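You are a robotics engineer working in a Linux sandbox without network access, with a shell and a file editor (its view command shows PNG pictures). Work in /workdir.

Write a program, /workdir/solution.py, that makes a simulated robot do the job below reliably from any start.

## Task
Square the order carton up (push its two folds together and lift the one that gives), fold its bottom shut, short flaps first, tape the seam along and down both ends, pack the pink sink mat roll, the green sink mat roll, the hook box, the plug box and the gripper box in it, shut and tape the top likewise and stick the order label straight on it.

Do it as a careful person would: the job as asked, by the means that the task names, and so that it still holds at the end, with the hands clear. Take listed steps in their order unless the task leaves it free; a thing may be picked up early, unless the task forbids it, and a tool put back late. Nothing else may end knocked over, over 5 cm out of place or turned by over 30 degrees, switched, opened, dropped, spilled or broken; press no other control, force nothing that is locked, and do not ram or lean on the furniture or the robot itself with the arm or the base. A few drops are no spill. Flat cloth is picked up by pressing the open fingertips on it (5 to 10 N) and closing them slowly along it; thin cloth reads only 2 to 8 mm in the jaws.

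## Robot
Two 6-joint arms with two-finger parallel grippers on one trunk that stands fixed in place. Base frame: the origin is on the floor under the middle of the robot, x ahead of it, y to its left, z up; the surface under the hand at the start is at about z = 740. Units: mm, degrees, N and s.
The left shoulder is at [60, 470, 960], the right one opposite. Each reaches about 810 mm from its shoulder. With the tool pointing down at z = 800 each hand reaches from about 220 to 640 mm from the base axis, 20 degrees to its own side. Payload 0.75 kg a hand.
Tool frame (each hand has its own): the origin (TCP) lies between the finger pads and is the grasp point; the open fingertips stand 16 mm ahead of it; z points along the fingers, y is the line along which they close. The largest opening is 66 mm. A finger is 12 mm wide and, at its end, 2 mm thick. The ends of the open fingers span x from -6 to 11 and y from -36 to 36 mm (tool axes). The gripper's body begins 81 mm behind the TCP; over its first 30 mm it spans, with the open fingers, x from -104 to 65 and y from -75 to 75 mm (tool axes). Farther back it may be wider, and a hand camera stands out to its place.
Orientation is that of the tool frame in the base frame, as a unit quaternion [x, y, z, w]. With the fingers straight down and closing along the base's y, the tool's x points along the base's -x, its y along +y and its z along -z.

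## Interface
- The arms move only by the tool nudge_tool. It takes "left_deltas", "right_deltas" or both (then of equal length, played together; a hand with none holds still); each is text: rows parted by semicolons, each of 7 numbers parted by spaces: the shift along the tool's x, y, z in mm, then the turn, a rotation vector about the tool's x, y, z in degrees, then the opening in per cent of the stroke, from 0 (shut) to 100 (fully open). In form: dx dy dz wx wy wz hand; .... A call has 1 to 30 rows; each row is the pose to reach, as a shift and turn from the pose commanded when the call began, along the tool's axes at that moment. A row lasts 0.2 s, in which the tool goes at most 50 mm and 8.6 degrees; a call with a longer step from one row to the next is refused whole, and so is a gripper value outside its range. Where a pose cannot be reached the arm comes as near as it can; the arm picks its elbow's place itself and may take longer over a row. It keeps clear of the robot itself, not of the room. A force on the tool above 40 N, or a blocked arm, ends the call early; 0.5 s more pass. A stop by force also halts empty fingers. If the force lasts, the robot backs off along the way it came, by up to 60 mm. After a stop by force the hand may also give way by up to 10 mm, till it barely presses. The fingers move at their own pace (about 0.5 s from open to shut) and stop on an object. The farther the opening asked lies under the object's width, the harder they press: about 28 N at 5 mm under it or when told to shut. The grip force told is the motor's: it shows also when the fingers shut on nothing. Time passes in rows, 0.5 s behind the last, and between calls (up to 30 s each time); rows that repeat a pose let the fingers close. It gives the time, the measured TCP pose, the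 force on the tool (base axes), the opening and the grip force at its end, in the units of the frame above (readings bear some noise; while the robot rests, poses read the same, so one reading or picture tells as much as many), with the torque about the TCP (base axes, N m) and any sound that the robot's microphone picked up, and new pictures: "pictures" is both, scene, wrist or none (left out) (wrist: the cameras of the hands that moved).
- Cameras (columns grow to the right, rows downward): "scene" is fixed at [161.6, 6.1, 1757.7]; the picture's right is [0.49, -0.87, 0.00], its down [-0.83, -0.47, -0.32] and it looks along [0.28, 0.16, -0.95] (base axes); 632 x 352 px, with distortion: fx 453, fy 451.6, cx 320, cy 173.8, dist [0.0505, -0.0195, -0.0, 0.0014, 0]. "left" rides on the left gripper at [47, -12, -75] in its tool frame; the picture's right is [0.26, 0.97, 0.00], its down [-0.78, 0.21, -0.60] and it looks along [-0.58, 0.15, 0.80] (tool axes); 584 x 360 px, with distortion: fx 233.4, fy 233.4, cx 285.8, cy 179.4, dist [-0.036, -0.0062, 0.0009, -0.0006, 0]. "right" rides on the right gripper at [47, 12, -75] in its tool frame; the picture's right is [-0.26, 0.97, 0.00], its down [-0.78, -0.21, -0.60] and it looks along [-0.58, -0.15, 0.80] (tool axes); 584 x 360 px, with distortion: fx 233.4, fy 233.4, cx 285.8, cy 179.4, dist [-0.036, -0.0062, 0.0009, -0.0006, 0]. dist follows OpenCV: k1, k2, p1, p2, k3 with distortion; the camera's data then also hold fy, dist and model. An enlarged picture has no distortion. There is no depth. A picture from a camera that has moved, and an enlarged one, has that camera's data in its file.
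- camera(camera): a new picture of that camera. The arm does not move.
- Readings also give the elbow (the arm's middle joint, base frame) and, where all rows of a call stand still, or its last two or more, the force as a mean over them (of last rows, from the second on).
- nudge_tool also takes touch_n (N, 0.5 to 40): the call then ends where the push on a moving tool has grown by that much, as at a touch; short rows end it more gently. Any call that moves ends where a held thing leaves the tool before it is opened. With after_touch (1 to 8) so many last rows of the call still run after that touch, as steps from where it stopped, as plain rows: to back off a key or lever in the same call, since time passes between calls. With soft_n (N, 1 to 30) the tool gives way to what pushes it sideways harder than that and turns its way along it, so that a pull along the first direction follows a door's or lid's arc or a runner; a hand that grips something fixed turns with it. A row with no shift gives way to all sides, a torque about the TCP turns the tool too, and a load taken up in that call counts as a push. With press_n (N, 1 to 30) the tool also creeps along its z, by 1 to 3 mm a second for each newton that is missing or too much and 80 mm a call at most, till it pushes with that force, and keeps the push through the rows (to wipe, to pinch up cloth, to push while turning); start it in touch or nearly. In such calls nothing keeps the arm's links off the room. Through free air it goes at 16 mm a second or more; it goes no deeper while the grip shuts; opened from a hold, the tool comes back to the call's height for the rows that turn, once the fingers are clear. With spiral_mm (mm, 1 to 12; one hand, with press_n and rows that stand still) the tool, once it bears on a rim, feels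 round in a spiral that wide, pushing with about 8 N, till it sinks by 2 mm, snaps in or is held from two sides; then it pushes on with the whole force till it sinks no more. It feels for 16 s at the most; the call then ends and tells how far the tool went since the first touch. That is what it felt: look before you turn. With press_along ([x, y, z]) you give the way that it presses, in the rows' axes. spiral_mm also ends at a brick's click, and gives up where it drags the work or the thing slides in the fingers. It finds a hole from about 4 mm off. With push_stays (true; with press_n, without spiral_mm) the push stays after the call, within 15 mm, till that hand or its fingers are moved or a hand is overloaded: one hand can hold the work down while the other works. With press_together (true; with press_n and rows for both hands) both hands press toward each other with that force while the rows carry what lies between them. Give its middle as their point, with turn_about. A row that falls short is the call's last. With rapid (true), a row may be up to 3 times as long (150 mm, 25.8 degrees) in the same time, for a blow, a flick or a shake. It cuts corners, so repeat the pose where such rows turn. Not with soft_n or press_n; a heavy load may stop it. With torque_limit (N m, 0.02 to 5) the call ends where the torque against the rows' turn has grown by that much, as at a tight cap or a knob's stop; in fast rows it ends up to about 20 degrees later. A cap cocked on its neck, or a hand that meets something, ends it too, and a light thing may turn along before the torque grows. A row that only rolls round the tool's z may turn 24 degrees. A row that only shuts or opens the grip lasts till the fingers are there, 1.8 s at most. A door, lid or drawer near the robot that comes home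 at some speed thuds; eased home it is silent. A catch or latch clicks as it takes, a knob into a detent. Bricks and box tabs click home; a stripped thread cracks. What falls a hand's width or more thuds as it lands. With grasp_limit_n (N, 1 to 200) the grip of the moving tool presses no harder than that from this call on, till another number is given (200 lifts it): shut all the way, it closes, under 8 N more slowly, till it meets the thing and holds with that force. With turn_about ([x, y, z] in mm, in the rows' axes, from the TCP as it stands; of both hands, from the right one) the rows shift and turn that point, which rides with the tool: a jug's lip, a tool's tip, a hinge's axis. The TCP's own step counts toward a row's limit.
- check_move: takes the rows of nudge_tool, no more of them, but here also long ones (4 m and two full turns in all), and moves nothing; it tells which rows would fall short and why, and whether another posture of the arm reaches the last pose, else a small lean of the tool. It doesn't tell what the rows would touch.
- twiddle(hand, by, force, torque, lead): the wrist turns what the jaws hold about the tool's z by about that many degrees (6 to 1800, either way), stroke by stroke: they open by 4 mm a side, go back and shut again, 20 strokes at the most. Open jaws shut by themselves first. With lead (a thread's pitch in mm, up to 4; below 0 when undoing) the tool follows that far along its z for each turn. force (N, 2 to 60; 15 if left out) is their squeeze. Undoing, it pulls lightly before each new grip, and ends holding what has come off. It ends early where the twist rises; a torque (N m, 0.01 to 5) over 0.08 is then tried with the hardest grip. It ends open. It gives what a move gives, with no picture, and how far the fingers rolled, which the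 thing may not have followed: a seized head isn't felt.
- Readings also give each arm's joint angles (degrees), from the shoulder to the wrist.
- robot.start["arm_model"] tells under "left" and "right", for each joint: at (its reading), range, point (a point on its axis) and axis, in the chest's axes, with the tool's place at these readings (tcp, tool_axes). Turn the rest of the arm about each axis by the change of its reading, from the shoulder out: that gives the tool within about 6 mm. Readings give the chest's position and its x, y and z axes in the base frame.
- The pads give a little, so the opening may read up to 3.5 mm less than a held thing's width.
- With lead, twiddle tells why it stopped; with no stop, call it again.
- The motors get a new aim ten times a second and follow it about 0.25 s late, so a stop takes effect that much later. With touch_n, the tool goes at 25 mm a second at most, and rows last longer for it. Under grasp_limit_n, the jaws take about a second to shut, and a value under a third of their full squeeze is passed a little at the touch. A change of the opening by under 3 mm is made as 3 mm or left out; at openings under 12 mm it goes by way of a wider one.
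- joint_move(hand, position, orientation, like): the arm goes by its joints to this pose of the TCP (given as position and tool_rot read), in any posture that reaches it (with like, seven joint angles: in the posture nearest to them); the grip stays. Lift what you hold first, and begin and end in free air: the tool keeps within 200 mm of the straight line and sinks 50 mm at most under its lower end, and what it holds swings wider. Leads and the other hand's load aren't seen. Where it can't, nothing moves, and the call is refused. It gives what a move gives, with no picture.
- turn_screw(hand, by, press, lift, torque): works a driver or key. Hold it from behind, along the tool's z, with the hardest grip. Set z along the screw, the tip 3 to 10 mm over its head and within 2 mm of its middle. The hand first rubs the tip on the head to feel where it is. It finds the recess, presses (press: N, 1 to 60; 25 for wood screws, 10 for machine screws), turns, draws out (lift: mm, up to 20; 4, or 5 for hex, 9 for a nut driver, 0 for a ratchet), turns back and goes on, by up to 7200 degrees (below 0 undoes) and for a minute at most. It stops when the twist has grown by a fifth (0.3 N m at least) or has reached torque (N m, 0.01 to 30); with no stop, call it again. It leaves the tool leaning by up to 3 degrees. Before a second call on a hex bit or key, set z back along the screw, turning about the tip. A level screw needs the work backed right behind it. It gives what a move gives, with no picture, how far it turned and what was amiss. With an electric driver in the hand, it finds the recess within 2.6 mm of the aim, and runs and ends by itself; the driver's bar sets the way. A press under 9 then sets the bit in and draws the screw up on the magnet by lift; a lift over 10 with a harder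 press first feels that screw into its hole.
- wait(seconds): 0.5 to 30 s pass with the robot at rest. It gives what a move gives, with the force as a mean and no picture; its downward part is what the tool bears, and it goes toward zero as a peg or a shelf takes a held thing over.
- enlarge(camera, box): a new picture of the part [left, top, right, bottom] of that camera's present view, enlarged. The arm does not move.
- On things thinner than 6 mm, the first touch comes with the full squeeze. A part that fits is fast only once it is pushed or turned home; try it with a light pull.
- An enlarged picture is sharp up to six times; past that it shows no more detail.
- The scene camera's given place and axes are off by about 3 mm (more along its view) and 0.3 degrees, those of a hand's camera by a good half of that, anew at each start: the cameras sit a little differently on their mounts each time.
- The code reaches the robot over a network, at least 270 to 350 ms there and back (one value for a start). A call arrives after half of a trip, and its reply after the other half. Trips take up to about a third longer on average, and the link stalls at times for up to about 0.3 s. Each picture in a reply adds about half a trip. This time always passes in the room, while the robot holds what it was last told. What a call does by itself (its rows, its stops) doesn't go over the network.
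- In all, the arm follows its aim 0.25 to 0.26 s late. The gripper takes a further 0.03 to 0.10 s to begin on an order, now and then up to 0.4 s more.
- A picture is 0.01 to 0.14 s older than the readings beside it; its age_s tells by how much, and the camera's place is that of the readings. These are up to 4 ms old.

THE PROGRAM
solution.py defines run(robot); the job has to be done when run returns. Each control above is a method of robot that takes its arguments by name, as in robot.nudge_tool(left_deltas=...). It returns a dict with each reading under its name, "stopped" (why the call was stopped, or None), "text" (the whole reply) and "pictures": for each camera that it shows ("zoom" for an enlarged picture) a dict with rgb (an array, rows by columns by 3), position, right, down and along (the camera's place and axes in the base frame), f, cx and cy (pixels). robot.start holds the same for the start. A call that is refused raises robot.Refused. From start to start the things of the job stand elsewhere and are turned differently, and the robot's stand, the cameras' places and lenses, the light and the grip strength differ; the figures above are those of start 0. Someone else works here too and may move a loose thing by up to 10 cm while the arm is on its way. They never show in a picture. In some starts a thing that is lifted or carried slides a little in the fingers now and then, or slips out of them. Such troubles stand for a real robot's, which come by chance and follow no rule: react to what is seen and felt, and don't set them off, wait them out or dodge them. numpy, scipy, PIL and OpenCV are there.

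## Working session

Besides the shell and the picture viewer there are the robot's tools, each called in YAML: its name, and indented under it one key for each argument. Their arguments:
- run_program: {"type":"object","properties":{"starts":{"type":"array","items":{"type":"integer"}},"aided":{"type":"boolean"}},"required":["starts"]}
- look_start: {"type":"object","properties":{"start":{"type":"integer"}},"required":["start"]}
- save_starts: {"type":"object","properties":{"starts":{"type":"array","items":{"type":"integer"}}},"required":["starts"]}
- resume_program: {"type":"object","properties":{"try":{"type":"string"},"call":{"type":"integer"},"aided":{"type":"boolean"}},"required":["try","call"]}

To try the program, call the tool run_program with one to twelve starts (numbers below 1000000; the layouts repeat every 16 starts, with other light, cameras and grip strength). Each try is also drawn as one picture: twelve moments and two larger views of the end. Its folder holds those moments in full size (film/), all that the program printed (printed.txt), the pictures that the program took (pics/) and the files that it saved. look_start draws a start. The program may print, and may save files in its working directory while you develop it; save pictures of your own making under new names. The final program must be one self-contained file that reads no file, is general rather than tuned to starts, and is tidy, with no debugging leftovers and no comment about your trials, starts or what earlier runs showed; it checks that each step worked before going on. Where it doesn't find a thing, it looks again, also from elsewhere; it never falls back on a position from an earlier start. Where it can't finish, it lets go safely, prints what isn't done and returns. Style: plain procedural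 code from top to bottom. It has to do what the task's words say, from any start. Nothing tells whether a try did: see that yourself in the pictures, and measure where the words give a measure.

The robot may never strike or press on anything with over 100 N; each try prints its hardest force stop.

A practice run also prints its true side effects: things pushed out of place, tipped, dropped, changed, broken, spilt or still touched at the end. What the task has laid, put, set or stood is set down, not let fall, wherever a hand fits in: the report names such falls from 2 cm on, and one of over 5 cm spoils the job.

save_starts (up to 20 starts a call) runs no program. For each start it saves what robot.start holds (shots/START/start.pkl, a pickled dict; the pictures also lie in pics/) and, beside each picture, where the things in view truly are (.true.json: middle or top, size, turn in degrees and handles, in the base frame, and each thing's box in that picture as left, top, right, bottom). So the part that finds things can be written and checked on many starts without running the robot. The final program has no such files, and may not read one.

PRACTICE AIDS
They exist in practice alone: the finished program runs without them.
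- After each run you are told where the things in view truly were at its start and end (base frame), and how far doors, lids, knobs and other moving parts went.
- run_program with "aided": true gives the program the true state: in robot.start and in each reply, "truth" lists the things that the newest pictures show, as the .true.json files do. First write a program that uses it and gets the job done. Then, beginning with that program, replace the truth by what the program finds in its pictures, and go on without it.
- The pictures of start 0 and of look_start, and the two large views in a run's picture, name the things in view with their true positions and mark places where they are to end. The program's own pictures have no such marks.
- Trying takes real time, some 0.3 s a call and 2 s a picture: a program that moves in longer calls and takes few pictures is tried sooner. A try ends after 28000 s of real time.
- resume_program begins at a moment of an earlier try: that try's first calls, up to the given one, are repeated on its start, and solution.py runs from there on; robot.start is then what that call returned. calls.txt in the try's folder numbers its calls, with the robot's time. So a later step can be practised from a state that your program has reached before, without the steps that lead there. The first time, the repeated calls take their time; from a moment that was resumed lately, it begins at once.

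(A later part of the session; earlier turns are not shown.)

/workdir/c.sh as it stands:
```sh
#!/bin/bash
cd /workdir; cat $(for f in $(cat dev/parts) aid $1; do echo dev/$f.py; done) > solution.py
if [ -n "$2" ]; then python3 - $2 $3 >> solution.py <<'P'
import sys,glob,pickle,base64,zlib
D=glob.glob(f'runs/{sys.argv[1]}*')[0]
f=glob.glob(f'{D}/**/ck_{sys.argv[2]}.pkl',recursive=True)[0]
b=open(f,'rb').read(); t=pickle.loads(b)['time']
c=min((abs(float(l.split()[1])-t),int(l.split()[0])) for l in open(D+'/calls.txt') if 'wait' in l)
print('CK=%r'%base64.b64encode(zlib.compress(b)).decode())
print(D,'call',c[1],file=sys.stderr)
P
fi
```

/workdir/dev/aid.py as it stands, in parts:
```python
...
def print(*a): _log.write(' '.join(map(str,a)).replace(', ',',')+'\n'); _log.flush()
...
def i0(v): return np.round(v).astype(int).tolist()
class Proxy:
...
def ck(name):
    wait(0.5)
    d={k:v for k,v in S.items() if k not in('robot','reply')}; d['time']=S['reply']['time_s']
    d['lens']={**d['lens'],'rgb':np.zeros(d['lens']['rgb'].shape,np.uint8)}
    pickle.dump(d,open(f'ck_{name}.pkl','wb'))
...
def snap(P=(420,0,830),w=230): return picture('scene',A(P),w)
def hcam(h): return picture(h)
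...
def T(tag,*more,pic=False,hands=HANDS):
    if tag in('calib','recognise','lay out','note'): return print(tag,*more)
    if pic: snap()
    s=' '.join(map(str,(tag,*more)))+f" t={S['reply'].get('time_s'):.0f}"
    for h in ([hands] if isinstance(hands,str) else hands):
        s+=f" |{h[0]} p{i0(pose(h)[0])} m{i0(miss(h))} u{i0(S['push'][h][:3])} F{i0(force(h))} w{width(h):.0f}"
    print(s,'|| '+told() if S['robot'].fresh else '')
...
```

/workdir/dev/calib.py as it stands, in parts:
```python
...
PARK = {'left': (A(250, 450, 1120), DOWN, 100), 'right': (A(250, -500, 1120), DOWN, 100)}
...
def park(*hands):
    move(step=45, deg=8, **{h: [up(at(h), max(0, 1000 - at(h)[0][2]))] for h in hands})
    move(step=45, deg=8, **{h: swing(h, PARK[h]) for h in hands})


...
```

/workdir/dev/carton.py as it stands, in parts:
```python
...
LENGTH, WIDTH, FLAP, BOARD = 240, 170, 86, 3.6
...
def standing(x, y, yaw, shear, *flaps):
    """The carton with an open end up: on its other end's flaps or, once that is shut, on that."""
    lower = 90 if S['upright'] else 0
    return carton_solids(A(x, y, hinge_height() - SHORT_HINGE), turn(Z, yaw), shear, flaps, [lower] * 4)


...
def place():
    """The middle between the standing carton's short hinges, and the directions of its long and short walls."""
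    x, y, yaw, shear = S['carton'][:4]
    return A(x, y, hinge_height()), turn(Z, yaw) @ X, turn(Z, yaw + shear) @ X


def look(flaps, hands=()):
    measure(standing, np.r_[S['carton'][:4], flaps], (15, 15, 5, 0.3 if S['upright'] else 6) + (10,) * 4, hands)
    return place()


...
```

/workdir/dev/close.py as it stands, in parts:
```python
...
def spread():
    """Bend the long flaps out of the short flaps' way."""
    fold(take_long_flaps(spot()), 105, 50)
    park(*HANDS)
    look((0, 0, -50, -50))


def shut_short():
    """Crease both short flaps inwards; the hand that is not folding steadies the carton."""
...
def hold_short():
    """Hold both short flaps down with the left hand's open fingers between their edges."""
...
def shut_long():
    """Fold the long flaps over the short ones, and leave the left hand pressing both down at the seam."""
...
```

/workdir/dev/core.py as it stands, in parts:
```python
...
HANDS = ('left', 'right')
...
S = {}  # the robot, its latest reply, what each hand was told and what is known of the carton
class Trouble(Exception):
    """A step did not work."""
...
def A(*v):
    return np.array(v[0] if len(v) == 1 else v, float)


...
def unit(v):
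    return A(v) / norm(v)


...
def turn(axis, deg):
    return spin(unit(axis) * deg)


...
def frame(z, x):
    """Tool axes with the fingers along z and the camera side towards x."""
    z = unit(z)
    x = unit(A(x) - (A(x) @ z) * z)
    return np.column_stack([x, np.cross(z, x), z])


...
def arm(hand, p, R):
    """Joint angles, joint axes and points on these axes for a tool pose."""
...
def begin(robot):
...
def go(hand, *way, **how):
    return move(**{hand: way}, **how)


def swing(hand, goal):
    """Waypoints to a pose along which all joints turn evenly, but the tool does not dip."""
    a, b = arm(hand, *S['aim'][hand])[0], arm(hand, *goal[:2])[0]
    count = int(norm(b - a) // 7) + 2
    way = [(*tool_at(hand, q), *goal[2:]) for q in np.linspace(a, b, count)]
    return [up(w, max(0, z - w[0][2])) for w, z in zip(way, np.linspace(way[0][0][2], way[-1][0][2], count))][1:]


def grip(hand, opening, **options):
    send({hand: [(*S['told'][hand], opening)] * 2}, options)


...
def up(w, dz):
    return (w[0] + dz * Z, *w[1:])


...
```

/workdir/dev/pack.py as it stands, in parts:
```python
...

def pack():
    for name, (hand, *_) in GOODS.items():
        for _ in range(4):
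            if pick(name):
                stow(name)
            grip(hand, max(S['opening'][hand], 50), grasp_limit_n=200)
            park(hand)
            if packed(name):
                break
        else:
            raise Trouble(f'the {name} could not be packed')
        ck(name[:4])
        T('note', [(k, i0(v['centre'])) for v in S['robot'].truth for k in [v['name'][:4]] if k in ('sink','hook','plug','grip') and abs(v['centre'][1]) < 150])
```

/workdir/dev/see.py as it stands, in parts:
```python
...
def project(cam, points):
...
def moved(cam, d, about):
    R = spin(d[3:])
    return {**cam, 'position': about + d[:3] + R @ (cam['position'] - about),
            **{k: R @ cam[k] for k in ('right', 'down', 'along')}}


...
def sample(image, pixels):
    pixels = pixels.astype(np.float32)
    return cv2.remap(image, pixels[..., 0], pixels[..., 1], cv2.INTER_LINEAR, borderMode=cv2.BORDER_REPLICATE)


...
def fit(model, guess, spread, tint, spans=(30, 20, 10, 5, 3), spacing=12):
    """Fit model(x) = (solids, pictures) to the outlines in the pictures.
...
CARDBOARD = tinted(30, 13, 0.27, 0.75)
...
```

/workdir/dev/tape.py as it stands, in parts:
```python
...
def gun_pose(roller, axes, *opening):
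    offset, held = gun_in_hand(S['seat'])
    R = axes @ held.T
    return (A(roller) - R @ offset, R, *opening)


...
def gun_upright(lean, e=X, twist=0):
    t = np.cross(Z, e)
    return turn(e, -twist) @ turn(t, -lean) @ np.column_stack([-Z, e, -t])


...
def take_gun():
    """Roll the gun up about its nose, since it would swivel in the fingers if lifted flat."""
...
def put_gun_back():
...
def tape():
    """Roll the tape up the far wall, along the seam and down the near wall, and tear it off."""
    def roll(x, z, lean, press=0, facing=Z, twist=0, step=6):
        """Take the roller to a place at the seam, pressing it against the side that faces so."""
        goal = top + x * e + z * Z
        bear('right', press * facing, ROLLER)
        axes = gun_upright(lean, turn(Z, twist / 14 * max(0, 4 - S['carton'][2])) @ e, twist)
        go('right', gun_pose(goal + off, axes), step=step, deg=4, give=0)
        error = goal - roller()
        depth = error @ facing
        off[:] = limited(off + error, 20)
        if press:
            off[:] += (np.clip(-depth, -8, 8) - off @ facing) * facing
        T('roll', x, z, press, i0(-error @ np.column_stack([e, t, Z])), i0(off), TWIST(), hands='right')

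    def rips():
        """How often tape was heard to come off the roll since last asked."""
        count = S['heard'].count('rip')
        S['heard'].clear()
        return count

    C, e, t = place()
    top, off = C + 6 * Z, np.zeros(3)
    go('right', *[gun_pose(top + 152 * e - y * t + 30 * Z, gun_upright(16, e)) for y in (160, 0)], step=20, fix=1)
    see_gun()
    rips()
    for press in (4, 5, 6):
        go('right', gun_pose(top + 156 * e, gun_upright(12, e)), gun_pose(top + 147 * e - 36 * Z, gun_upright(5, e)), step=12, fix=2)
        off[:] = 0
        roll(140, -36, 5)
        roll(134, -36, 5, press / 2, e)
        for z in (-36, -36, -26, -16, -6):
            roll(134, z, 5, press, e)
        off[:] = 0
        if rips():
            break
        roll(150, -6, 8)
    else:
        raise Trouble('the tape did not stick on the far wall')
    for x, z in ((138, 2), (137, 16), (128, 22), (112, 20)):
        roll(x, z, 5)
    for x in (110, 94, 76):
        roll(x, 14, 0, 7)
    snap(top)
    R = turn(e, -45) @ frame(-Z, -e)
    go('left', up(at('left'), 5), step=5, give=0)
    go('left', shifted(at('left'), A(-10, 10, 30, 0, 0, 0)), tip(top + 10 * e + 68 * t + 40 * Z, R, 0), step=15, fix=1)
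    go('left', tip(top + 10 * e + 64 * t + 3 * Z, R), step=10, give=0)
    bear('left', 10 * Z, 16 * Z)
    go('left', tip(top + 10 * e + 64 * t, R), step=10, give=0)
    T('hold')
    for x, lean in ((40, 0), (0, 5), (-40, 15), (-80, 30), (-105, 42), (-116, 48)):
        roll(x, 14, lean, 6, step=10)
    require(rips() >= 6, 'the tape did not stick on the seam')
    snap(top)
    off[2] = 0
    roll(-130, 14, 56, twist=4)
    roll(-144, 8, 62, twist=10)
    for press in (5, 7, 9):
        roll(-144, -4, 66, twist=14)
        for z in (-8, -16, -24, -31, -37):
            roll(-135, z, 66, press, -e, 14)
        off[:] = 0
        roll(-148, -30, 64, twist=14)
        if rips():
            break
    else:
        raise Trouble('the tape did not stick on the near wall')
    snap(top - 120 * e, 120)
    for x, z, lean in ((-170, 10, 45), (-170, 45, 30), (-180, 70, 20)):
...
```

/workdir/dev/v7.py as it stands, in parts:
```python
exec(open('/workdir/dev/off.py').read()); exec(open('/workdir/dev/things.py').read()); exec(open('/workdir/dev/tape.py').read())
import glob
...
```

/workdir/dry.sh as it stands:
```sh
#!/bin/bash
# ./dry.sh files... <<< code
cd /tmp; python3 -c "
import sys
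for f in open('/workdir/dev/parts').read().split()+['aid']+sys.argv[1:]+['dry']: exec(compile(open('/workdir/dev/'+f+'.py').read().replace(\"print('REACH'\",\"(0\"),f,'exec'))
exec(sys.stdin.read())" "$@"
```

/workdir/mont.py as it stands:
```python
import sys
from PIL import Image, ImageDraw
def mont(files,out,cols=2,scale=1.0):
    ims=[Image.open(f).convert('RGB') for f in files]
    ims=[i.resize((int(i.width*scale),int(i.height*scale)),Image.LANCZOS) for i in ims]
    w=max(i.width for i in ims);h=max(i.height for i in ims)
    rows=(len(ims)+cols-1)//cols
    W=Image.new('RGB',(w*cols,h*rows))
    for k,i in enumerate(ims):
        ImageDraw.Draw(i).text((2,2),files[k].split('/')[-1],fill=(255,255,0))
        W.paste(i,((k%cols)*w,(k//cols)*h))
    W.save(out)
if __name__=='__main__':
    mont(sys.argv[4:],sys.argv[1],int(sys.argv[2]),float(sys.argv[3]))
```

```bash
cd /workdir && python3 - <<'E'
s=open('dev/tape.py').read()
s=s.replace("def roll(x, z, lean, press=0, facing=Z, twist=0, step=6):","def roll(x, z, lean, press=0, facing=Z, twist=0, skew=0, step=6):")
s=s.replace("turn(Z, twist / 14 * max(0, 4 - S['carton'][2])) @ e, twist)","turn(Z, skew + twist / 14 * max(0, 4 - S['carton'][2])) @ e, twist)")
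old=s[s.index("    for press in (4, 5, 6):"):s.index("    for x in (110, 94, 76):")]
new='''    for press in (4, 5, 6):
        askew = turn(Z, -6) @ e
        go('right', gun_pose(top + 156 * e, gun_upright(12, askew)), gun_pose(top + 150 * e - 52 * Z, gun_upright(2, askew)), step=12, fix=2)
        off[:] = 0
        roll(142, -52, 2, skew=-6)
        roll(136, -52, 2, press / 2, e, skew=-6)
        for z in (-52, -52, -42, -30, -18, -7):
            roll(136, z, 2, press, e, skew=-6)
        off[:] = 0
        if rips():
            break
        roll(150, -6, 8, skew=-6)
    else:
        raise Trouble('the tape did not stick on the far wall')
    for x, z, skew in ((140, 2, -6), (138, 16, -4), (128, 22, -2), (112, 20, 0)):
        roll(x, z, 5, skew=skew)
'''
s=s.replace(old,new)
s=s.replace("""        roll(-144, -4, 66, twist=14)
        for z in (-8, -16, -24, -31, -37):
""","""        roll(-147, -4, 66, twist=14)
        roll(-146, -18, 66, twist=14)
        for z in (-18, -24, -30, -36):
""")
s+='''

def taped_down(end):
    """How far down an end wall the left hand's camera sees tape."""
    def model(x):
        return standing(*S['carton']), [moved(cam, x, cam['position'])]

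    C, e, t = place()
    edge = C + 6 * Z + end * (LENGTH / 2 + BOARD) * e
    stand = edge + end * 40 * e + 70 * t + 45 * Z
    pose = stand, frame(edge - 25 * Z - stand, end * e + 0.5 * Z), 100
    go('left', *swing('left', up(pose, 60)), pose, hold=1)
    cam = view('left')
    go('left', up(pose, 60))
    x, found = fit(model, np.zeros(6), (3, 3, 3, 1, 1, 1), CARDBOARD, spans=(20, 10, 5, 3), spacing=6)
    y, z = np.meshgrid(np.r_[-44:-31:3, -15:16:3, 32:45:3], np.arange(5, 100, 2))
    colours = sample(cam['rgb'], project(model(x)[1][0], edge + y[..., None] * t - z[..., None] * Z))
    redness = colours[..., 0] / (colours[..., 1] + 1)
    more = np.median(redness[:, 5:-5], 1) / np.median(np.hstack([redness[:, :5], redness[:, -5:]]), 1)
    WALL(model(x)[1][0], edge, t, more, found)
    return z[np.argmax(np.r_[more[2:-1] < 1.04, True]) + 2, 0]
'''
open('dev/tape.py','w').write(s)
E
cat >> dev/aid.py <<'E'
_walls=[]
def WALL(cam,edge,t,more,found):
    y,z=np.meshgrid(np.arange(-70,70,.7),np.arange(10,-110,-.7))
    im=sample(cam['rgb'],project(cam,edge+y[...,None]*t+z[...,None]*Z)); im=np.clip(im*(170/np.percentile(im,90)),0,255).astype(np.uint8)
    for k in range(0,110,20): cv2.line(im,(0,int((10+k)/.7)),(10,int((10+k)/.7)),(255,0,0))
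    _walls.append(im); cv2.imwrite('walls.png',np.hstack(_walls)[...,::-1]); print('  wall',i0(found),i0(100*(more[::3]-1)))
E
cat > /tmp/d8.py <<'E'
def view(*a): raise StopIteration
for up_,x,y in ((False,395,-20),(True,404,-10)):
  for end in (-1,1):
    S['upright']=up_; S['carton']=A(x,y,-4,90,90,90,90,90); C,e,t=place()
    dry(PARK['left'],PARK['right'],ang=[90]*4,C=C,more={k:STUFF[k] for k in ('feeder',)}); DRY['lim']=30
    try: taped_down(end)
    except StopIteration: 
        p,R=pose('left'); print('  cam',i0(p+R@A(47,-12,-75)-C),i0(arm('left',p,R)[0]))
E
./dry.sh < /tmp/d8.py
```

```text
taped_down:179 l:407[17,100,112]
  cam [-220, 103, 111] [-68, 7, 114, 17, 10, -112]
taped_down:179 l:603[51,104,170]!! SH69
MISS left [ 73. -38. -17.   4.   6.   6.] [0. 0. 0.] 
  cam [168, 117, 116] [-28, 68, 12, -50, 101, -170]
taped_down:179 l:405[166,100,107]!!
  cam [-213, 102, 115] [-65, 18, 122, 166, 9, 91]
taped_down:179 l:603[50,104,170]!! SH69
MISS left [  62.  -31. -100.    5.    9.    2.] [0. 0. 0.] 
  cam [175, 115, 202] [-26, 68, 12, -49, 97, -170]
```

```bash
cd /workdir && python3 - <<'E'
s=open('dev/tape.py').read()
s=s.replace("""    stand = edge + end * 40 * e + 70 * t + 45 * Z
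    pose = stand, frame(edge - 25 * Z - stand, end * e + 0.5 * Z), 100
    go('left', *swing('left', up(pose, 60)), pose, hold=1)
    cam = view('left')
    go('left', up(pose, 60))
""","""    stand = edge + end * 60 * e + 105 * t + 50 * Z, frame(-0.6 * t - 0.8 * Z, end * e), 100
    go('left', *swing('left', up(stand, 50)), stand, step=40, hold=1)
    cam = view('left')
    go('left', up(stand, 50))
""")
open('dev/tape.py','w').write(s)
E
./dry.sh < /tmp/d8.py
```

```text
taped_down:178 l:406[35,100,38]
  cam [-220, 156, 123] [-56, 6, 109, -35, 40, -30]
taped_down:178 l:603[33,103,153]!! SH69
MISS left [ 29. -15.  20.  -2.  -4.  -0.] [0. 0. 0.] 
  cam [215, 157, 87] [-28, 68, 12, -33, 87, 153]
taped_down:178 l:403[54,99,21]
  cam [-220, 156, 123] [-54, 15, 117, -54, 29, -6]
taped_down:178 l:603[34,103,159]!! SH69
MISS left [ 13.  -6. -70.   2.   3.   0.] [0. 0. 0.] 
  cam [225, 151, 181] [-26, 68, 12, -34, 81, 159]
```

```bash
cd /workdir && sed -i 's/frame(-0.6 \* t - 0.8 \* Z, end \* e), 100/frame(0.25 * e - 0.8 * t - 0.55 * Z, end * e), 100/; s/edge + end \* 60 \* e + 105 \* t + 50 \* Z/edge + end * 60 * e + 110 * t + 40 * Z/' dev/tape.py && ./dry.sh < /tmp/d8.py
cat > dev/main.py <<'E'


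# ---------------------------------------------------------------- the job

def seal():
    spread()
    ck('s1' if S['upright'] else 's0')
    shut_short()
    hold_short()
    shut_long()
    ck('c1' if S['upright'] else 'c0')
    take_gun()
    tape()
    put_gun_back()
    ck('t1' if S['upright'] else 't0')
    look([90] * 4)
    T('note', 'walls', taped_down(-1), taped_down(1))
    park('left')


def let_go():
    """Open the fingers and lift both hands clear."""
    for h in HANDS:
        S['loads'][h].clear()
        grip(h, 100, grasp_limit_n=200)
        park(h)


def job(first=0):
    steps = [('calibrate', calibrate), ('square the carton up', square_up), ('stand it up', stand_up), ('shut and tape the bottom', seal),
             ('turn it over', turn_over), ('pack the goods', pack), ('shut and tape the top', seal), ('stick the label on', stick_label)]
    for k, (name, step) in enumerate(steps):
        if k < first:
            continue
        try:
            step()
            ck(str(k + 1))
        except Trouble as trouble:
            print(f'Stopped, as {trouble}. Not done: ' + '; '.join(name for name, _ in steps[k:]) + '.')
            snap((420, 0, 830), 330); hcam('left'); hcam('right')
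            return
    print('ALL DONE')
E
sed -i "s/^def pack():/def pack():\n    flare(PACKING_SPOT)/" dev/pack.py
echo "core see carton calib things open_up close tape pack label main" > dev/parts
cat > dev/full.py <<'E'
def run(robot):
    begin(robot); S['robot']=Proxy(robot); S['upright']=False
    job()
E
./c.sh full
```

```text
taped_down:178 l:405[106,100,36]
  cam [-237, 170, 90] [-59, 1, 128, -106, 15, 36]
taped_down:178 l:565[57,103,170]!!
  cam [221, 175, 78] [-25, 53, 49, -57, 51, 170]
taped_down:178 l:406[144,102,79] l.f-plat=23 l.rail-plat=27
  cam [-237, 170, 90] [-56, 16, 134, -144, 30, 79]
taped_down:178 l:550[65,102,170]!!
  cam [223, 171, 84] [-24, 61, 52, -65, 47, -169]
```

```bash
cd /workdir && sed -i 's/frame(0.25 \* e - 0.8 \* t - 0.55 \* Z, end \* e), 100/frame(0.12 * (1 + end) * e - 0.75 * t - 0.65 * Z, end * e + 0.6 * Z), 100/' dev/tape.py && ./dry.sh < /tmp/d8.py; ./c.sh full
cat > sum.sh <<'E'
#!/bin/bash
# short report of the newest n runs
cd /workdir; for D in $(ls -d runs/* | sort | tail -n ${1:-1}); do echo "== $D"; grep -E "${G:-Stopped|ALL DONE|STOP|note (walls|stuck)|Trace}" $D/log.txt | cut -c1-${W:-170}; done
E
chmod +x sum.sh
```

```text
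taped_down:178 l:405[65,100,39]
  cam [-211, 162, 118] [-52, 5, 119, -65, 34, -23]
taped_down:178 l:577[46,102,170]!!
  cam [224, 154, 107] [-26, 55, 43, -46, 55, -167]
taped_down:178 l:403[92,100,11] l.f-plat=28
  cam [-211, 162, 118] [-49, 17, 125, -92, 32, 11]
taped_down:178 l:560[54,102,162]
  cam [224, 154, 107] [-25, 61, 48, -54, 48, -155]
```

```bash
cd /workdir && ./dry.sh <<'E'
for up_,x,y in ((False,395,-20),(True,404,-10)):
    S['upright']=up_; S['carton']=A(x,y,-4,90,90,90,90,90); C,e,t=place(); edge=C+6*Z+123.6*e
    for k in (-0.6,-0.3,0,0.6,1.2,2):
        R=frame(0.24*e-0.75*t-0.65*Z,e+k*Z); p=edge+60*e+110*t+40*Z
        c=p+R@A(47,-12,-75); d=edge-35*Z-c; a=R@unit([-.58,.15,.8])
        print(k,i0(arm('left',p,R)[0][3:]),i0(c-edge),i0(233*A(d@R@unit([.26,.97,0]),d@R@unit([-.78,.21,-.6]))/(d@a)+(286,180)))
E
```

```text
-0.6 [-46, 55, 143] [91, 187, 69] [235, 167]
-0.3 [-46, 55, 156] [97, 181, 77] [256, 175]
0 [-46, 55, 170] [100, 175, 86] [277, 178]
0.6 [-46, 55, -167] [101, 162, 101] [313, 175]
1.2 [-46, 55, -152] [96, 154, 109] [336, 167]
2 [-46, 55, -140] [91, 148, 115] [353, 157]
-0.6 [-54, 48, 155] [91, 187, 69] [235, 167]
-0.3 [-54, 48, 168] [97, 181, 77] [256, 175]
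0 [-54, 48, -178] [100, 175, 86] [277, 178]
0.6 [-54, 48, -155] [101, 162, 101] [313, 175]
1.2 [-54, 48, -140] [96, 154, 109] [336, 167]
2 [-54, 48, -128] [91, 148, 115] [353, 157]
```

```bash
cd /workdir && sed -i 's/end \* e + 0.6 \* Z), 100/end * e + 1.1 * Z), 100/' dev/tape.py && ./dry.sh < /tmp/d8.py | grep taped; ./c.sh full
```

```text
taped_down:178 l:406[65,100,54]
taped_down:178 l:577[46,102,161]
taped_down:178 l:403[92,100,25] l.f-plat=29
taped_down:178 l:560[54,102,149]
```

run_program:
  starts: [0,5,10,11]
  aided: true

```text
start 0: the program ran to its end; ended at 442 s after 225 calls; force stops 0; side effects: order carton front bottom is still touched; order gun is still touched; picture: runs/076_start0/film.png
truly, at the start (base frame, mm): sink mat roll middle [434.0, 317.0, 760.0], turned -169.0 degrees; order carton inside top [395.0, 120.0, 828.0], turned -90.0 degrees; sink mat roll middle [459.0, 410.0, 760.0], turned 176.0 degrees; hook box middle [349.0, -274.0, 757.0], turned 10.0 degrees; plug box middle [463.0, -256.0, 757.0], turned -83.0 degrees; gripper box middle [543.0, -245.0, 755.0], turned 88.0 degrees; order label middle [657.0, 324.0, 815.0], turned -77.0 degrees; order carton left bottom flap middle [350.0, 155.0, 749.0], turned to 0.0 degrees (shut 90.0, open 0.0); order carton back bottom flap middle [346.0, -50.0, 752.0], turned to 0.0 degrees (shut 90.0, open 0.0); order carton left wall middle [440.0, 155.0, 749.0], turned to 2.0 degrees (shut 90.0, open 0.0); order carton front bottom flap middle [346.0, 120.0, 742.0], turned to 0.0 degrees (shut 90.0, open 0.0); order carton back wall middle [440.0, -50.0, 752.0], turned to 178.0 degrees (shut 90.0, open 0.0); order carton left top flap middle [530.0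, 155.0, 749.0], turned to 0.0 degrees (shut 90.0, open 0.0); order carton front top flap middle [534.0, 120.0, 742.0], turned to 0.0 degrees (shut 90.0, open 0.0); order carton back top flap middle [534.0, -50.0, 752.0], turned to 0.0 degrees (shut 90.0, open 0.0); stock tape roll middle [430.0, 530.0, 764.0], turned -90.0 degrees
truly, at the end (base frame, mm): order carton middle [418.0, 75.0, 876.0], turned 171.0 degrees; sink mat roll middle [434.0, 317.0, 760.0], turned -169.0 degrees; order carton inside top [405.0, -11.0, 921.0], turned 171.0 degrees; sink mat roll middle [459.0, 410.0, 760.0], turned 176.0 degrees; hook box middle [349.0, -274.0, 757.0], turned 10.0 degrees; plug box middle [463.0, -256.0, 757.0], turned -83.0 degrees; gripper box middle [543.0, -245.0, 755.0], turned 88.0 degrees; order label middle [657.0, 324.0, 815.0], turned -77.0 degrees; order carton front bottom flap middle [412.0, 32.0, 927.0], turned to 90.3 degrees (shut 90.0, open 0.0); red tape gun middle [198.0, 27.0, 1057.0], turned 2.0 degrees; order carton left bottom flap middle [483.0, -22.0, 923.0], turned to 90.0 degrees (shut 90.0, open 0.0); order carton right bottom flap middle [327.0, 1.0, 923.0], turned to 90.0 degrees (shut 90.0, open 0.0); order carton back bottom flap middle [396.0, -65.0, 957.0], turned to 46.7 degrees (shut 90.0, open 0.0); order carton left wall middle [525.0, -29.0, 876.0], turned to 89.5 degrees (shut 90.0, open 0.0); order carton front top flap middle [418.0, 73.0, 783.0], turned to 3.2 degrees (shut 90.0, open 0.0); order carton right wall middle [284.0, 8.0, 876.0], turned to 89.5 degrees (shut 90.0, open 0.0)
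truly, parts that move: order carton left bottom flap turns from 90 (shut) to 0 (open) degrees: 0 at the start, 0 to 126.5 on the way, 90 at the end; order carton back bottom flap turns from 90 (shut) to 0 (open) degrees: 0 at the start, -108 to 90.3 on the way, 46.7 at the end; order carton left wall turns from 90 (shut) to 0 (open) degrees: 2 at the start, 2 to 135 on the way, 89.5 at the end; order carton front bottom flap turns from 90 (shut) to 0 (open) degrees: 0 at the start, -105.2 to 90.3 on the way, 90.3 at the end; order carton back wall turns from 90 (shut) to 0 (open) degrees: 178 at the start, 45 to 178 on the way, 90.5 at the end; order carton left top flap turns from 90 (shut) to 0 (open) degrees: 0 at the start, 0 to 0 on the way, -0 at the end; order carton front top flap turns from 90 (shut) to 0 (open) degrees: 0 at the start, -0.5 to 3.2 on the way, 3.2 at the end; order carton back top flap turns from 90 (shut) to 0 (open) degrees: 0 at the start, -3.3 to 1.4 on the way, -3.3 at the end

start 5: the program ran to its end; ended at 219 s after 97 calls; force stops 0; side effects: order carton back bottom is still touched; picture: runs/076_start5/film.png
truly, at the start (base frame, mm): sink mat roll middle [510.0, 293.0, 760.0], turned -5.0 degrees; order carton inside top [356.0, 105.0, 828.0], turned -85.0 degrees; sink mat roll middle [503.0, 373.0, 760.0], turned 5.0 degrees; hook box middle [347.0, -226.0, 757.0], turned 8.0 degrees; plug box middle [450.0, -229.0, 757.0], turned 22.0 degrees; gripper box middle [541.0, -266.0, 755.0], turned 25.0 degrees; order label middle [687.0, 328.0, 815.0], turned -90.0 degrees; order carton back bottom flap middle [321.0, -68.0, 752.0], turned to 0.0 degrees (shut 90.0, open 0.0); order carton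 back wall middle [415.0, -60.0, 752.0], turned to 178.0 degrees (shut 90.0, open 0.0); order carton left wall middle [398.0, 144.0, 749.0], turned to 2.0 degrees (shut 90.0, open 0.0); order carton left bottom flap middle [308.0, 136.0, 749.0], turned to 0.0 degrees (shut 90.0, open 0.0); order carton front bottom flap middle [307.0, 101.0, 742.0], turned to 0.0 degrees (shut 90.0, open 0.0); order carton left top flap middle [487.0, 151.0, 749.0], turned to 0.0 degrees (shut 90.0, open 0.0); order carton back top flap middle [508.0, -53.0, 752.0], turned to 0.0 degrees (shut 90.0, open 0.0); order carton front top flap middle [494.0, 117.0, 742.0], turned to 0.0 degrees (shut 90.0, open 0.0); stock tape roll middle [430.0, 530.0, 764.0], turned -90.0 degrees
truly, at the end (base frame, mm): order carton middle [479.0, -11.0, 742.0], turned -85.0 degrees; sink mat roll middle [510.0, 293.0, 760.0], turned -5.0 degrees; order carton inside top [435.0, -15.0, 828.0], turned -85.0 degrees; sink mat roll middle [503.0, 373.0, 760.0], turned 5.0 degrees; hook box middle [346.0, -226.0, 757.0], turned 8.0 degrees; plug box middle [450.0, -229.0, 757.0], turned 22.0 degrees; gripper box middle [541.0, -266.0, 755.0], turned 25.0 degrees; order label middle [687.0, 328.0, 815.0], turned -90.0 degrees; order carton back bottom flap middle [385.0, -8.0, 911.0], turned to 6.0 degrees (shut 90.0, open 0.0); order carton right bottom flap middle [400.0, -135.0, 828.0], turned to 0.1 degrees (shut 90.0, open 0.0); order carton back wall middle [478.0, 0.0, 915.0], turned to 86.2 degrees (shut 90.0, open 0.0); order carton front bottom flap middle [386.0, -20.0, 743.0], turned to 1.3 degrees (shut 90.0, open 0.0); order carton right wall middle [490.0, -127.0, 829.0], turned to 93.8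 degrees (shut 90.0, open 0.0); order carton left bottom flap middle [378.0, 108.0, 828.0], turned to -0.0 degrees (shut 90.0, open 0.0); order carton left wall middle [467.0, 116.0, 828.0], turned to 93.8 degrees (shut 90.0, open 0.0); order carton back top flap middle [572.0, 9.0, 915.0], turned to 0.1 degrees (shut 90.0, open 0.0)
truly, parts that move: order carton back bottom flap turns from 90 (shut) to 0 (open) degrees: 0 at the start, 0 to 16.3 on the way, 6 at the end; order carton back wall turns from 90 (shut) to 0 (open) degrees: 178 at the start, 45 to 178 on the way, 86.2 at the end; order carton left wall turns from 90 (shut) to 0 (open) degrees: 2 at the start, 2 to 135 on the way, 93.8 at the end; order carton left bottom flap turns from 90 (shut) to 0 (open) degrees: 0 at the start, 0 to 0 on the way, -0 at the end; order carton front bottom flap turns from 90 (shut) to 0 (open) degrees: 0 at the start, 0 to 1.6 on the way, 1.3 at the end; order carton left top flap turns from 90 (shut) to 0 (open) degrees: 0 at the start, 0 to 0 on the way, 0 at the end; order carton back top flap turns from 90 (shut) to 0 (open) degrees: 0 at the start, 0 to 0.1 on the way, 0.1 at the end; order carton front top flap turns from 90 (shut) to 0 (open) degrees: 0 at the start, 0 to 0.1 on the way, 0.1 at the end

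start 10: the program ran to its end; ended at 220 s after 97 calls; force stops 0; side effects: none; picture: runs/076_start10/film.png
truly, at the start (base frame, mm): order carton middle [437.0, 93.0, 742.0], turned -95.0 degrees; sink mat roll middle [448.0, 290.0, 760.0], turned -10.0 degrees; order carton inside top [393.0, 97.0, 828.0], turned -95.0 degrees; sink mat roll middle [461.0, 385.0, 760.0], turned 14.0 degrees; hook box middle [349.0, -243.0, 757.0], turned -4.0 degrees; plug box middle [450.0, -241.0, 757.0], turned -7.0 degrees; gripper box middle [528.0, -228.0, 755.0], turned 0.0 degrees; order label middle [642.0, 360.0, 815.0], turned -96.0 degrees; order carton left bottom flap middle [350.0, 135.0, 749.0], turned to 0.0 degrees (shut 90.0, open 0.0); order carton left wall middle [440.0, 128.0, 749.0], turned to 2.0 degrees (shut 90.0, open 0.0); order carton back bottom flap middle [330.0, -69.0, 752.0], turned to 0.0 degrees (shut 90.0, open 0.0); order carton front bottom flap middle [344.0, 100.0, 742.0], turned to 0.0 degrees (shut 90.0, open 0.0); order carton back wall middle [424.0, -76.0, 752.0], turned to 178.0 degrees (shut 90.0, open 0.0); order carton left top flap middle [530.0, 121.0, 749.0], turned to 0.0 degrees (shut 90.0, open 0.0); stock tape roll middle [430.0, 530.0, 764.0], turned -90.0 degrees; order carton front top flap middle [531.0, 86.0, 742.0], turned to 0.0 degrees (shut 90.0, open 0.0)
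truly, at the end (base frame, mm): order carton middle [477.0, 19.0, 742.0], turned -82.0 degrees; sink mat roll middle [448.0, 290.0, 760.0], turned -10.0 degrees; order carton inside top [433.0, 13.0, 828.0], turned -82.0 degrees; sink mat roll middle [461.0, 385.0, 760.0], turned 14.0 degrees; hook box middle [349.0, -243.0, 757.0], turned -4.0 degrees; plug box middle [450.0, -241.0, 757.0], turned -7.0 degrees; gripper box middle [533.0, -227.0, 755.0], turned 0.0 degrees; order label middle [642.0, 360.0, 815.0], turned -96.0 degrees; order carton back bottom flap middle [386.0, -7.0, 911.0], turned to 4.8 degrees (shut 90.0, open 0.0); order carton right bottom flap middle [405.0, -121.0, 828.0], turned to 0.2 degrees (shut 90.0, open 0.0); order carton back wall middle [479.0, 5.0, 915.0], turned to 94.7 degrees (shut 90.0, open 0.0); order carton front bottom flap middle [384.0, 6.0, 743.0], turned to 1.2 degrees (shut 90.0, open 0.0); order carton left bottom flap middle [373.0, 121.0, 829.0], turned to 0.0 degrees (shut 90.0, open 0.0); order carton right wall middle [494.0, -109.0, 828.0], turned to 85.3 degrees (shut 90.0, open 0.0); order carton left wall middle [462.0, 133.0, 829.0], turned to 85.3 degrees (shut 90.0, open 0.0); order carton back top flap middle [572.0, 18.0, 915.0], turned to 0.1 degrees (shut 90.0, open 0.0)
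truly, parts that move: order carton left bottom flap turns from 90 (shut) to 0 (open) degrees: 0 at the start, 0 to 0 on the way, 0 at the end; order carton left wall turns from 90 (shut) to 0 (open) degrees: 2 at the start, 2 to 135 on the way, 85.3 at the end; order carton back bottom flap turns from 90 (shut) to 0 (open) degrees: 0 at the start, 0 to 15.2 on the way, 4.8 at the end; order carton front bottom flap turns from 90 (shut) to 0 (open) degrees: 0 at the start, 0 to 2.9 on the way, 1.2 at the end; order carton back wall turns from 90 (shut) to 0 (open) degrees: 178 at the start, 45 to 178 on the way, 94.7 at the end; order carton left top flap turns from 90 (shut) to 0 (open) degrees: 0 at the start, 0 to 0 on the way, -0 at the end; order carton front top flap turns from 90 (shut) to 0 (open) degrees: 0 at the start, 0 to 0.1 on the way, 0.1 at the end; door lever turns from 0 (shut) to 40 (open) degrees: -0 at the start, -0 to -0 on the way, -0 at the end

start 11: the program ran to its end; ended at 215 s after 98 calls; force stops 0; side effects: none; picture: runs/076_start11/film.png
truly, at the start (base frame, mm): sink mat roll middle [519.0, 307.0, 760.0], turned -176.0 degrees; order carton inside top [412.0, 128.0, 828.0], turned -99.0 degrees; sink mat roll middle [452.0, 393.0, 760.0], turned -2.0 degrees; hook box middle [375.0, -235.0, 757.0], turned -18.0 degrees; plug box middle [500.0, -243.0, 757.0], turned 11.0 degrees; gripper box middle [581.0, -220.0, 755.0], turned -1.0 degrees; order label middle [717.0, 344.0, 815.0], turned -72.0 degrees; order carton back bottom flap middle [337.0, -33.0, 752.0], turned to 0.0 degrees (shut 90.0, open 0.0); order carton back wall middle [430.0, -47.0, 752.0], turned to 178.0 degrees (shut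 90.0, open 0.0); order carton back top flap middle [522.0, -62.0, 752.0], turned to 0.0 degrees (shut 90.0, open 0.0); order carton left bottom flap middle [373.0, 169.0, 749.0], turned to 0.0 degrees (shut 90.0, open 0.0); order carton front bottom flap middle [363.0, 135.0, 742.0], turned to 0.0 degrees (shut 90.0, open 0.0); order carton left wall middle [462.0, 155.0, 749.0], turned to 2.0 degrees (shut 90.0, open 0.0); order carton left top flap middle [550.0, 141.0, 749.0], turned to 0.0 degrees (shut 90.0, open 0.0); order carton front top flap middle [549.0, 106.0, 742.0], turned to 0.0 degrees (shut 90.0, open 0.0); red tape gun middle [536.0, -372.0, 769.0], turned 5.0 degrees
truly, at the end (base frame, mm): order carton middle [478.0, 2.0, 742.0], turned -81.0 degrees; sink mat roll middle [519.0, 307.0, 760.0], turned -176.0 degrees; order carton inside top [434.0, -5.0, 828.0], turned -81.0 degrees; sink mat roll middle [452.0, 393.0, 760.0], turned -2.0 degrees; hook box middle [375.0, -235.0, 757.0], turned -18.0 degrees; plug box middle [500.0, -243.0, 757.0], turned 11.0 degrees; gripper box middle [581.0, -220.0, 755.0], turned -1.0 degrees; order label middle [717.0, 344.0, 815.0], turned -72.0 degrees; order carton back bottom flap middle [387.0, -20.0, 911.0], turned to 5.2 degrees (shut 90.0, open 0.0); order carton right bottom flap middle [409.0, -136.0, 828.0], turned to 0.3 degrees (shut 90.0, open 0.0); order carton back wall middle [479.0, -5.0, 915.0], turned to 92.4 degrees (shut 90.0, open 0.0); order carton front bottom flap middle [386.0, -13.0, 743.0], turned to 1.2 degrees (shut 90.0, open 0.0); order carton left bottom flap middle [371.0, 105.0, 829.0], turned to -0.2 degrees (shut 90.0, open 0.0); order carton right wall middle [498.0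, -122.0, 829.0], turned to 87.6 degrees (shut 90.0, open 0.0); order carton left wall middle [460.0, 119.0, 829.0], turned to 87.6 degrees (shut 90.0, open 0.0); door lever middle [189.0, 672.0, 1021.0], turned to -0.0 degrees (shut 0.0, open 40.0)
truly, parts that move: order carton back bottom flap turns from 90 (shut) to 0 (open) degrees: 0 at the start, 0 to 17.1 on the way, 5.2 at the end; order carton back wall turns from 90 (shut) to 0 (open) degrees: 178 at the start, 45 to 178 on the way, 92.4 at the end; order carton back top flap turns from 90 (shut) to 0 (open) degrees: 0 at the start, 0 to 0.1 on the way, 0.1 at the end; order carton left bottom flap turns from 90 (shut) to 0 (open) degrees: 0 at the start, -0.2 to 0 on the way, -0.2 at the end; order carton front bottom flap turns from 90 (shut) to 0 (open) degrees: 0 at the start, 0 to 2.2 on the way, 1.2 at the end; order carton left wall turns from 90 (shut) to 0 (open) degrees: 2 at the start, 2 to 135 on the way, 87.6 at the end; order carton left top flap turns from 90 (shut) to 0 (open) degrees: 0 at the start, 0 to 0 on the way, 0 at the end; order carton front top flap turns from 90 (shut) to 0 (open) degrees: 0 at the start, 0 to 0 on the way, 0 at the end
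```

```bash
cd /workdir; ./sum.sh 4
```

```text
== runs/076_start0
Stopped,as the tape did not stick on the seam. Not done: shut and tape the bottom; turn it over; pack the goods; shut and tape the top; stick the label on.
== runs/076_start10
Stopped,as the bottom flap was missed. Not done: stand it up; shut and tape the bottom; turn it over; pack the goods; shut and tape the top; stick the label on.
== runs/076_start11
Stopped,as the bottom flap was missed. Not done: stand it up; shut and tape the bottom; turn it over; pack the goods; shut and tape the top; stick the label on.
== runs/076_start5
Stopped,as the bottom flap was missed. Not done: stand it up; shut and tape the bottom; turn it over; pack the goods; shut and tape the top; stick the label on.
```

```bash
cd /workdir && for s in 5 10 11; do tail -n 3 runs/076_start$s/log.txt | head -2 | cut -c1-200; done; sed -n '/^65 /,$p' runs/076_start0/log.txt | sed 's/ tz[^|]*|/ |/' | cut -c1-190 | head -42; python3 mont.py pics/m.png 3 0.8 $(ls runs/076_start5/pics/*.png | tail -4 | grep -v left) $(ls runs/076_start0/pics/*zoom.png | tail -4 | head -3)
```

```text
  look lying [442,-8,1,90] -> [441.2,-19.1,3.2,88.0] [] [[126,146]] ||  in[394,-25,828],-87
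flap t=216 |l p[247,455,1115] m[-3,5,-5] u[0,0,0] F[1,0,0] w66 |r p[336,-63,911] m[6,-5,-4] u[0,0,0] F[-1,-1,2] w0 || BB=6 sh=94 in[435,-15,828],-85
  look lying [447,-8,0,90] -> [440.7,-9.9,1.2,85.3] [] [[109,133]] ||  in[394,-2,828],-88
flap t=218 |l p[246,452,1113] m[-4,2,-7] u[0,0,0] F[2,-1,1] w66 |r p[332,-51,911] m[3,-2,-4] u[0,0,0] F[-1,-3,2] w0 || BB=5 sh=86 in[433,13,828],-82
  look lying [446,-8,0,90] -> [437.0,-15.2,1.1,86.9] [] [[79,153]] ||  in[392,-16,828],-89
flap t=213 |l p[244,453,1117] m[-6,3,-3] u[0,0,0] F[0,0,0] w66 |r p[329,-52,912] m[4,0,-3] u[0,0,0] F[-1,-2,2] w0 || BB=5 sh=88 in[434,-5,828],-81
65 t=345 |l p[410,-17,983] m[-4,-5,8] u[-4,0,-11] F[-5,7,2] w66 |r p[296,-48,959] m[-2,2,1] u[-5,1,-7] F[-1,-8,2] w3 || BB=58 FB=58 LB=88 RB=88 sh=90 in[408,-19,921],173
down t=352 |l p[410,-24,957] m[1,-6,14] u[-5,5,-25] F[-4,5,10] w65 |r p[259,-199,1032] m[-2,0,-4] u[0,0,0] F[-1,5,-1] w17 || BB=74 FB=79 LB=89 RB=89 sh=90 in[407,-17,921],173
down t=353 |l p[410,-18,945] m[2,0,2] u[-6,5,-27] F[2,-8,16] w65 |r p[259,-200,1032] m[-2,-1,-4] u[0,0,0] F[0,5,-2] w17 || BB=89 FB=90 LB=90 RB=90 sh=90 in[408,-14,921],173
down t=354 |l p[410,-17,944] m[2,1,1] u[-8,4,-28] F[-1,2,15] w65 |r p[259,-200,1032] m[-1,-1,-4] u[0,0,0] F[0,5,-1] w17 || BB=90 BT=-3 FB=90 LB=90 RB=90 sh=90 in[408,-12,921],173
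  look standing [402,-18,-2,90,90,90,90,90] -> [400.5,-10.7,-7.2,90.1] [90,90,90,90] [[48,49]] || BB=90 BT=-3 FB=90 LB=90 RB=90 sh=90 in[408,-12,921],173
recognise tape gun scene [498.7,-387.6,363.5] 68.0 82.0
recognise tape gun right [494.4,-391.0,362.4] 45.0 61.0
note hover 120 [[468,-403,769]]
recognise tape gun right [495.3,-391.2,362.1] 43.0 53.0
note hover 45 [[468,-403,769]]
gun t=378 |l p[410,-17,944] m[2,1,1] u[-8,4,-28] F[2,-1,16] w65 |r p[417,-421,766] m[3,0,1] u[0,0,0] F[2,0,3] w22 || BB=90 FB=90 LB=90 RB=90 sh=90 in[408,-12,921],173
gun up t=391 |l p[410,-17,944] m[2,1,1] u[-8,4,-28] F[1,-1,15] w65 |r p[569,-301,1090] m[-4,-5,2] u[0,0,0] F[1,-1,-8] w22 || BB=90 FB=90 LB=90 RB=90 sh=90 in[408,-12,921],173
MISS right [  3.  -0. -16.  -0.   1.   0.] [-7. -4. -6.] time_s: 394.9
left_position: [411.4,-24.6,943.3]
left_tool_rot: [0.036,0.967,-0.021,0.251]
left_force: [1.3,-1.0,15.2]
left_wrist_torque: [-0.04,-0.05,0.09]
left_gripper_width: 65.3
left_fing
note seat [-10.0,0.0,0.2,5.2] [[61,120],[57,95]] handle[36.6,7.9,-6.9] centre[-56.6,24.1,1.1]
roll 142 -52 0 [2,-2,-9] [-1,2,9] |r p[571,-31,1066] m[3,-1,-10] u[0,0,0] F[10,4,-5] w22 || BB=90 FB=90 LB=90 RB=90 sh=90 in[408,-12,921],173
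roll 136 -52 2.0 [-3,-4,-2] [-2,6,11] |r p[564,-31,1073] m[3,-4,-12] u[0,0,0] F[13,4,-6] w22 || BB=90 FB=90 LB=90 RB=90 sh=90 in[408,-12,921],173
roll 136 -52 4 [-18,8,6] [-8,-1,5] |r p[555,-20,1081] m[-5,3,-6] u[0,0,0] F[4,-1,-7] w23 || BB=90 FB=90 LB=90 RB=90 sh=90 in[408,-12,921],173
   >> heard: rip
roll 136 -52 4 [-24,3,-1] [-8,-3,6] |r p[547,-24,1073] m[-6,6,-8] u[0,0,0] F[13,5,-4] w23 || BB=90 FB=90 LB=90 RB=90 sh=90 in[408,-12,921],173
roll 136 -42 4 [-25,1,-4] [-9,-4,10] |r p[548,-25,1080] m[-6,7,-12] u[0,0,0] F[5,1,-8] w23 || BB=90 FB=90 LB=90 RB=90 sh=90 in[408,-12,921],173
   >> heard: rip
roll 136 -30 4 [-25,-1,0] [-8,-3,10] |r p[547,-26,1097] m[-6,7,-11] u[0,0,0] F[4,0,-8] w23 || BB=90 FB=90 LB=90 RB=90 sh=90 in[408,-12,921],173
roll 136 -18 4 [-25,0,1] [-8,-3,9] |r p[548,-26,1109] m[-6,7,-11] u[0,0,0] F[5,1,-7] w23 || BB=90 FB=90 LB=90 RB=90 sh=90 in[408,-12,921],173
roll 136 -7 4 [-25,-1,-1] [-8,-2,10] |r p[547,-26,1118] m[-7,6,-12] u[0,0,0] F[5,0,-8] w23 || BB=90 FB=90 LB=90 RB=90 sh=90 in[408,-12,921],173
roll 140 2 0 [2,-3,0] [-1,3,0] |r p[556,-31,1132] m[0,-4,1] u[0,0,0] F[-8,-5,-6] w22 || BB=90 FB=90 LB=90 RB=90 sh=90 in[408,-12,921],173
roll 138 16 0 [0,-1,0] [-1,4,0] |r p[552,-27,1145] m[0,-4,0] u[0,0,0] F[-8,-5,-6] w22 || BB=90 FB=90 LB=90 RB=90 sh=90 in[408,-12,921],173
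roll 128 22 0 [0,0,-5] [-1,4,5] |r p[544,-22,1146] m[1,-2,-5] u[0,0,0] F[-1,-2,-7] w22 || BB=90 FB=90 LB=90 RB=90 sh=90 in[408,-12,921],173
roll 112 20 0 [2,1,-4] [-3,3,9] |r p[531,-20,1145] m[4,-2,-9] u[0,0,0] F[10,6,-2] w22 || BB=90 FB=90 LB=90 RB=90 sh=90 in[408,-12,921],173
roll 110 14 7 [-1,-2,-1] [-2,5,-1] |r p[541,-23,1140] m[0,-2,-10] u[0,0,0] F[-7,-4,-1] w22 || BB=90 FB=90 LB=90 RB=90 sh=90 in[408,-12,921],173
roll 94 14 7 [8,0,-1] [-10,6,-1] |r p[532,-26,1140] m[7,-9,0] u[0,0,0] F[8,3,6] w22 || BB=90 FB=90 LB=90 RB=90 sh=90 in[408,-12,921],173
roll 76 14 7 [-1,3,-1] [-9,3,-1] |r p[504,-20,1140] m[5,-7,1] u[0,0,0] F[8,3,5] w22 || BB=90 FB=90 LB=90 RB=90 sh=90 in[408,-12,921],173
hold t=428 |l p[420,61,939] m[0,-1,-2] u[0,0,0] F[3,-2,10] w0 |r p[501,-18,1140] m[2,-4,0] u[0,0,0] F[5,1,4] w22 || BB=47 FB=90 LB=90 RB=90 sh=90 in[406,-10,921],171
roll 40 14 6 [-1,-2,-2] [-8,5,-2] |r p[470,-18,1140] m[5,-6,0] u[0,0,0] F[6,3,4] w22 || BB=47 FB=90 LB=90 RB=90 sh=90 in[406,-11,921],171
   >> heard: snap
roll 0 14 6 [-1,0,-2] [-7,5,-2] |r p[413,-10,1141] m[5,-7,0] u[0,0,0] F[5,2,5] w22 || BB=47 FB=90 LB=90 RB=90 sh=90 in[405,-11,921],171
roll -40 14 6 [-2,2,-2] [-5,3,-2] |r p[340,0,1141] m[4,-6,0] u[0,0,0] F[5,3,5] w22 || BB=47 FB=90 LB=90 RB=90 sh=90 in[405,-11,921],171
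```

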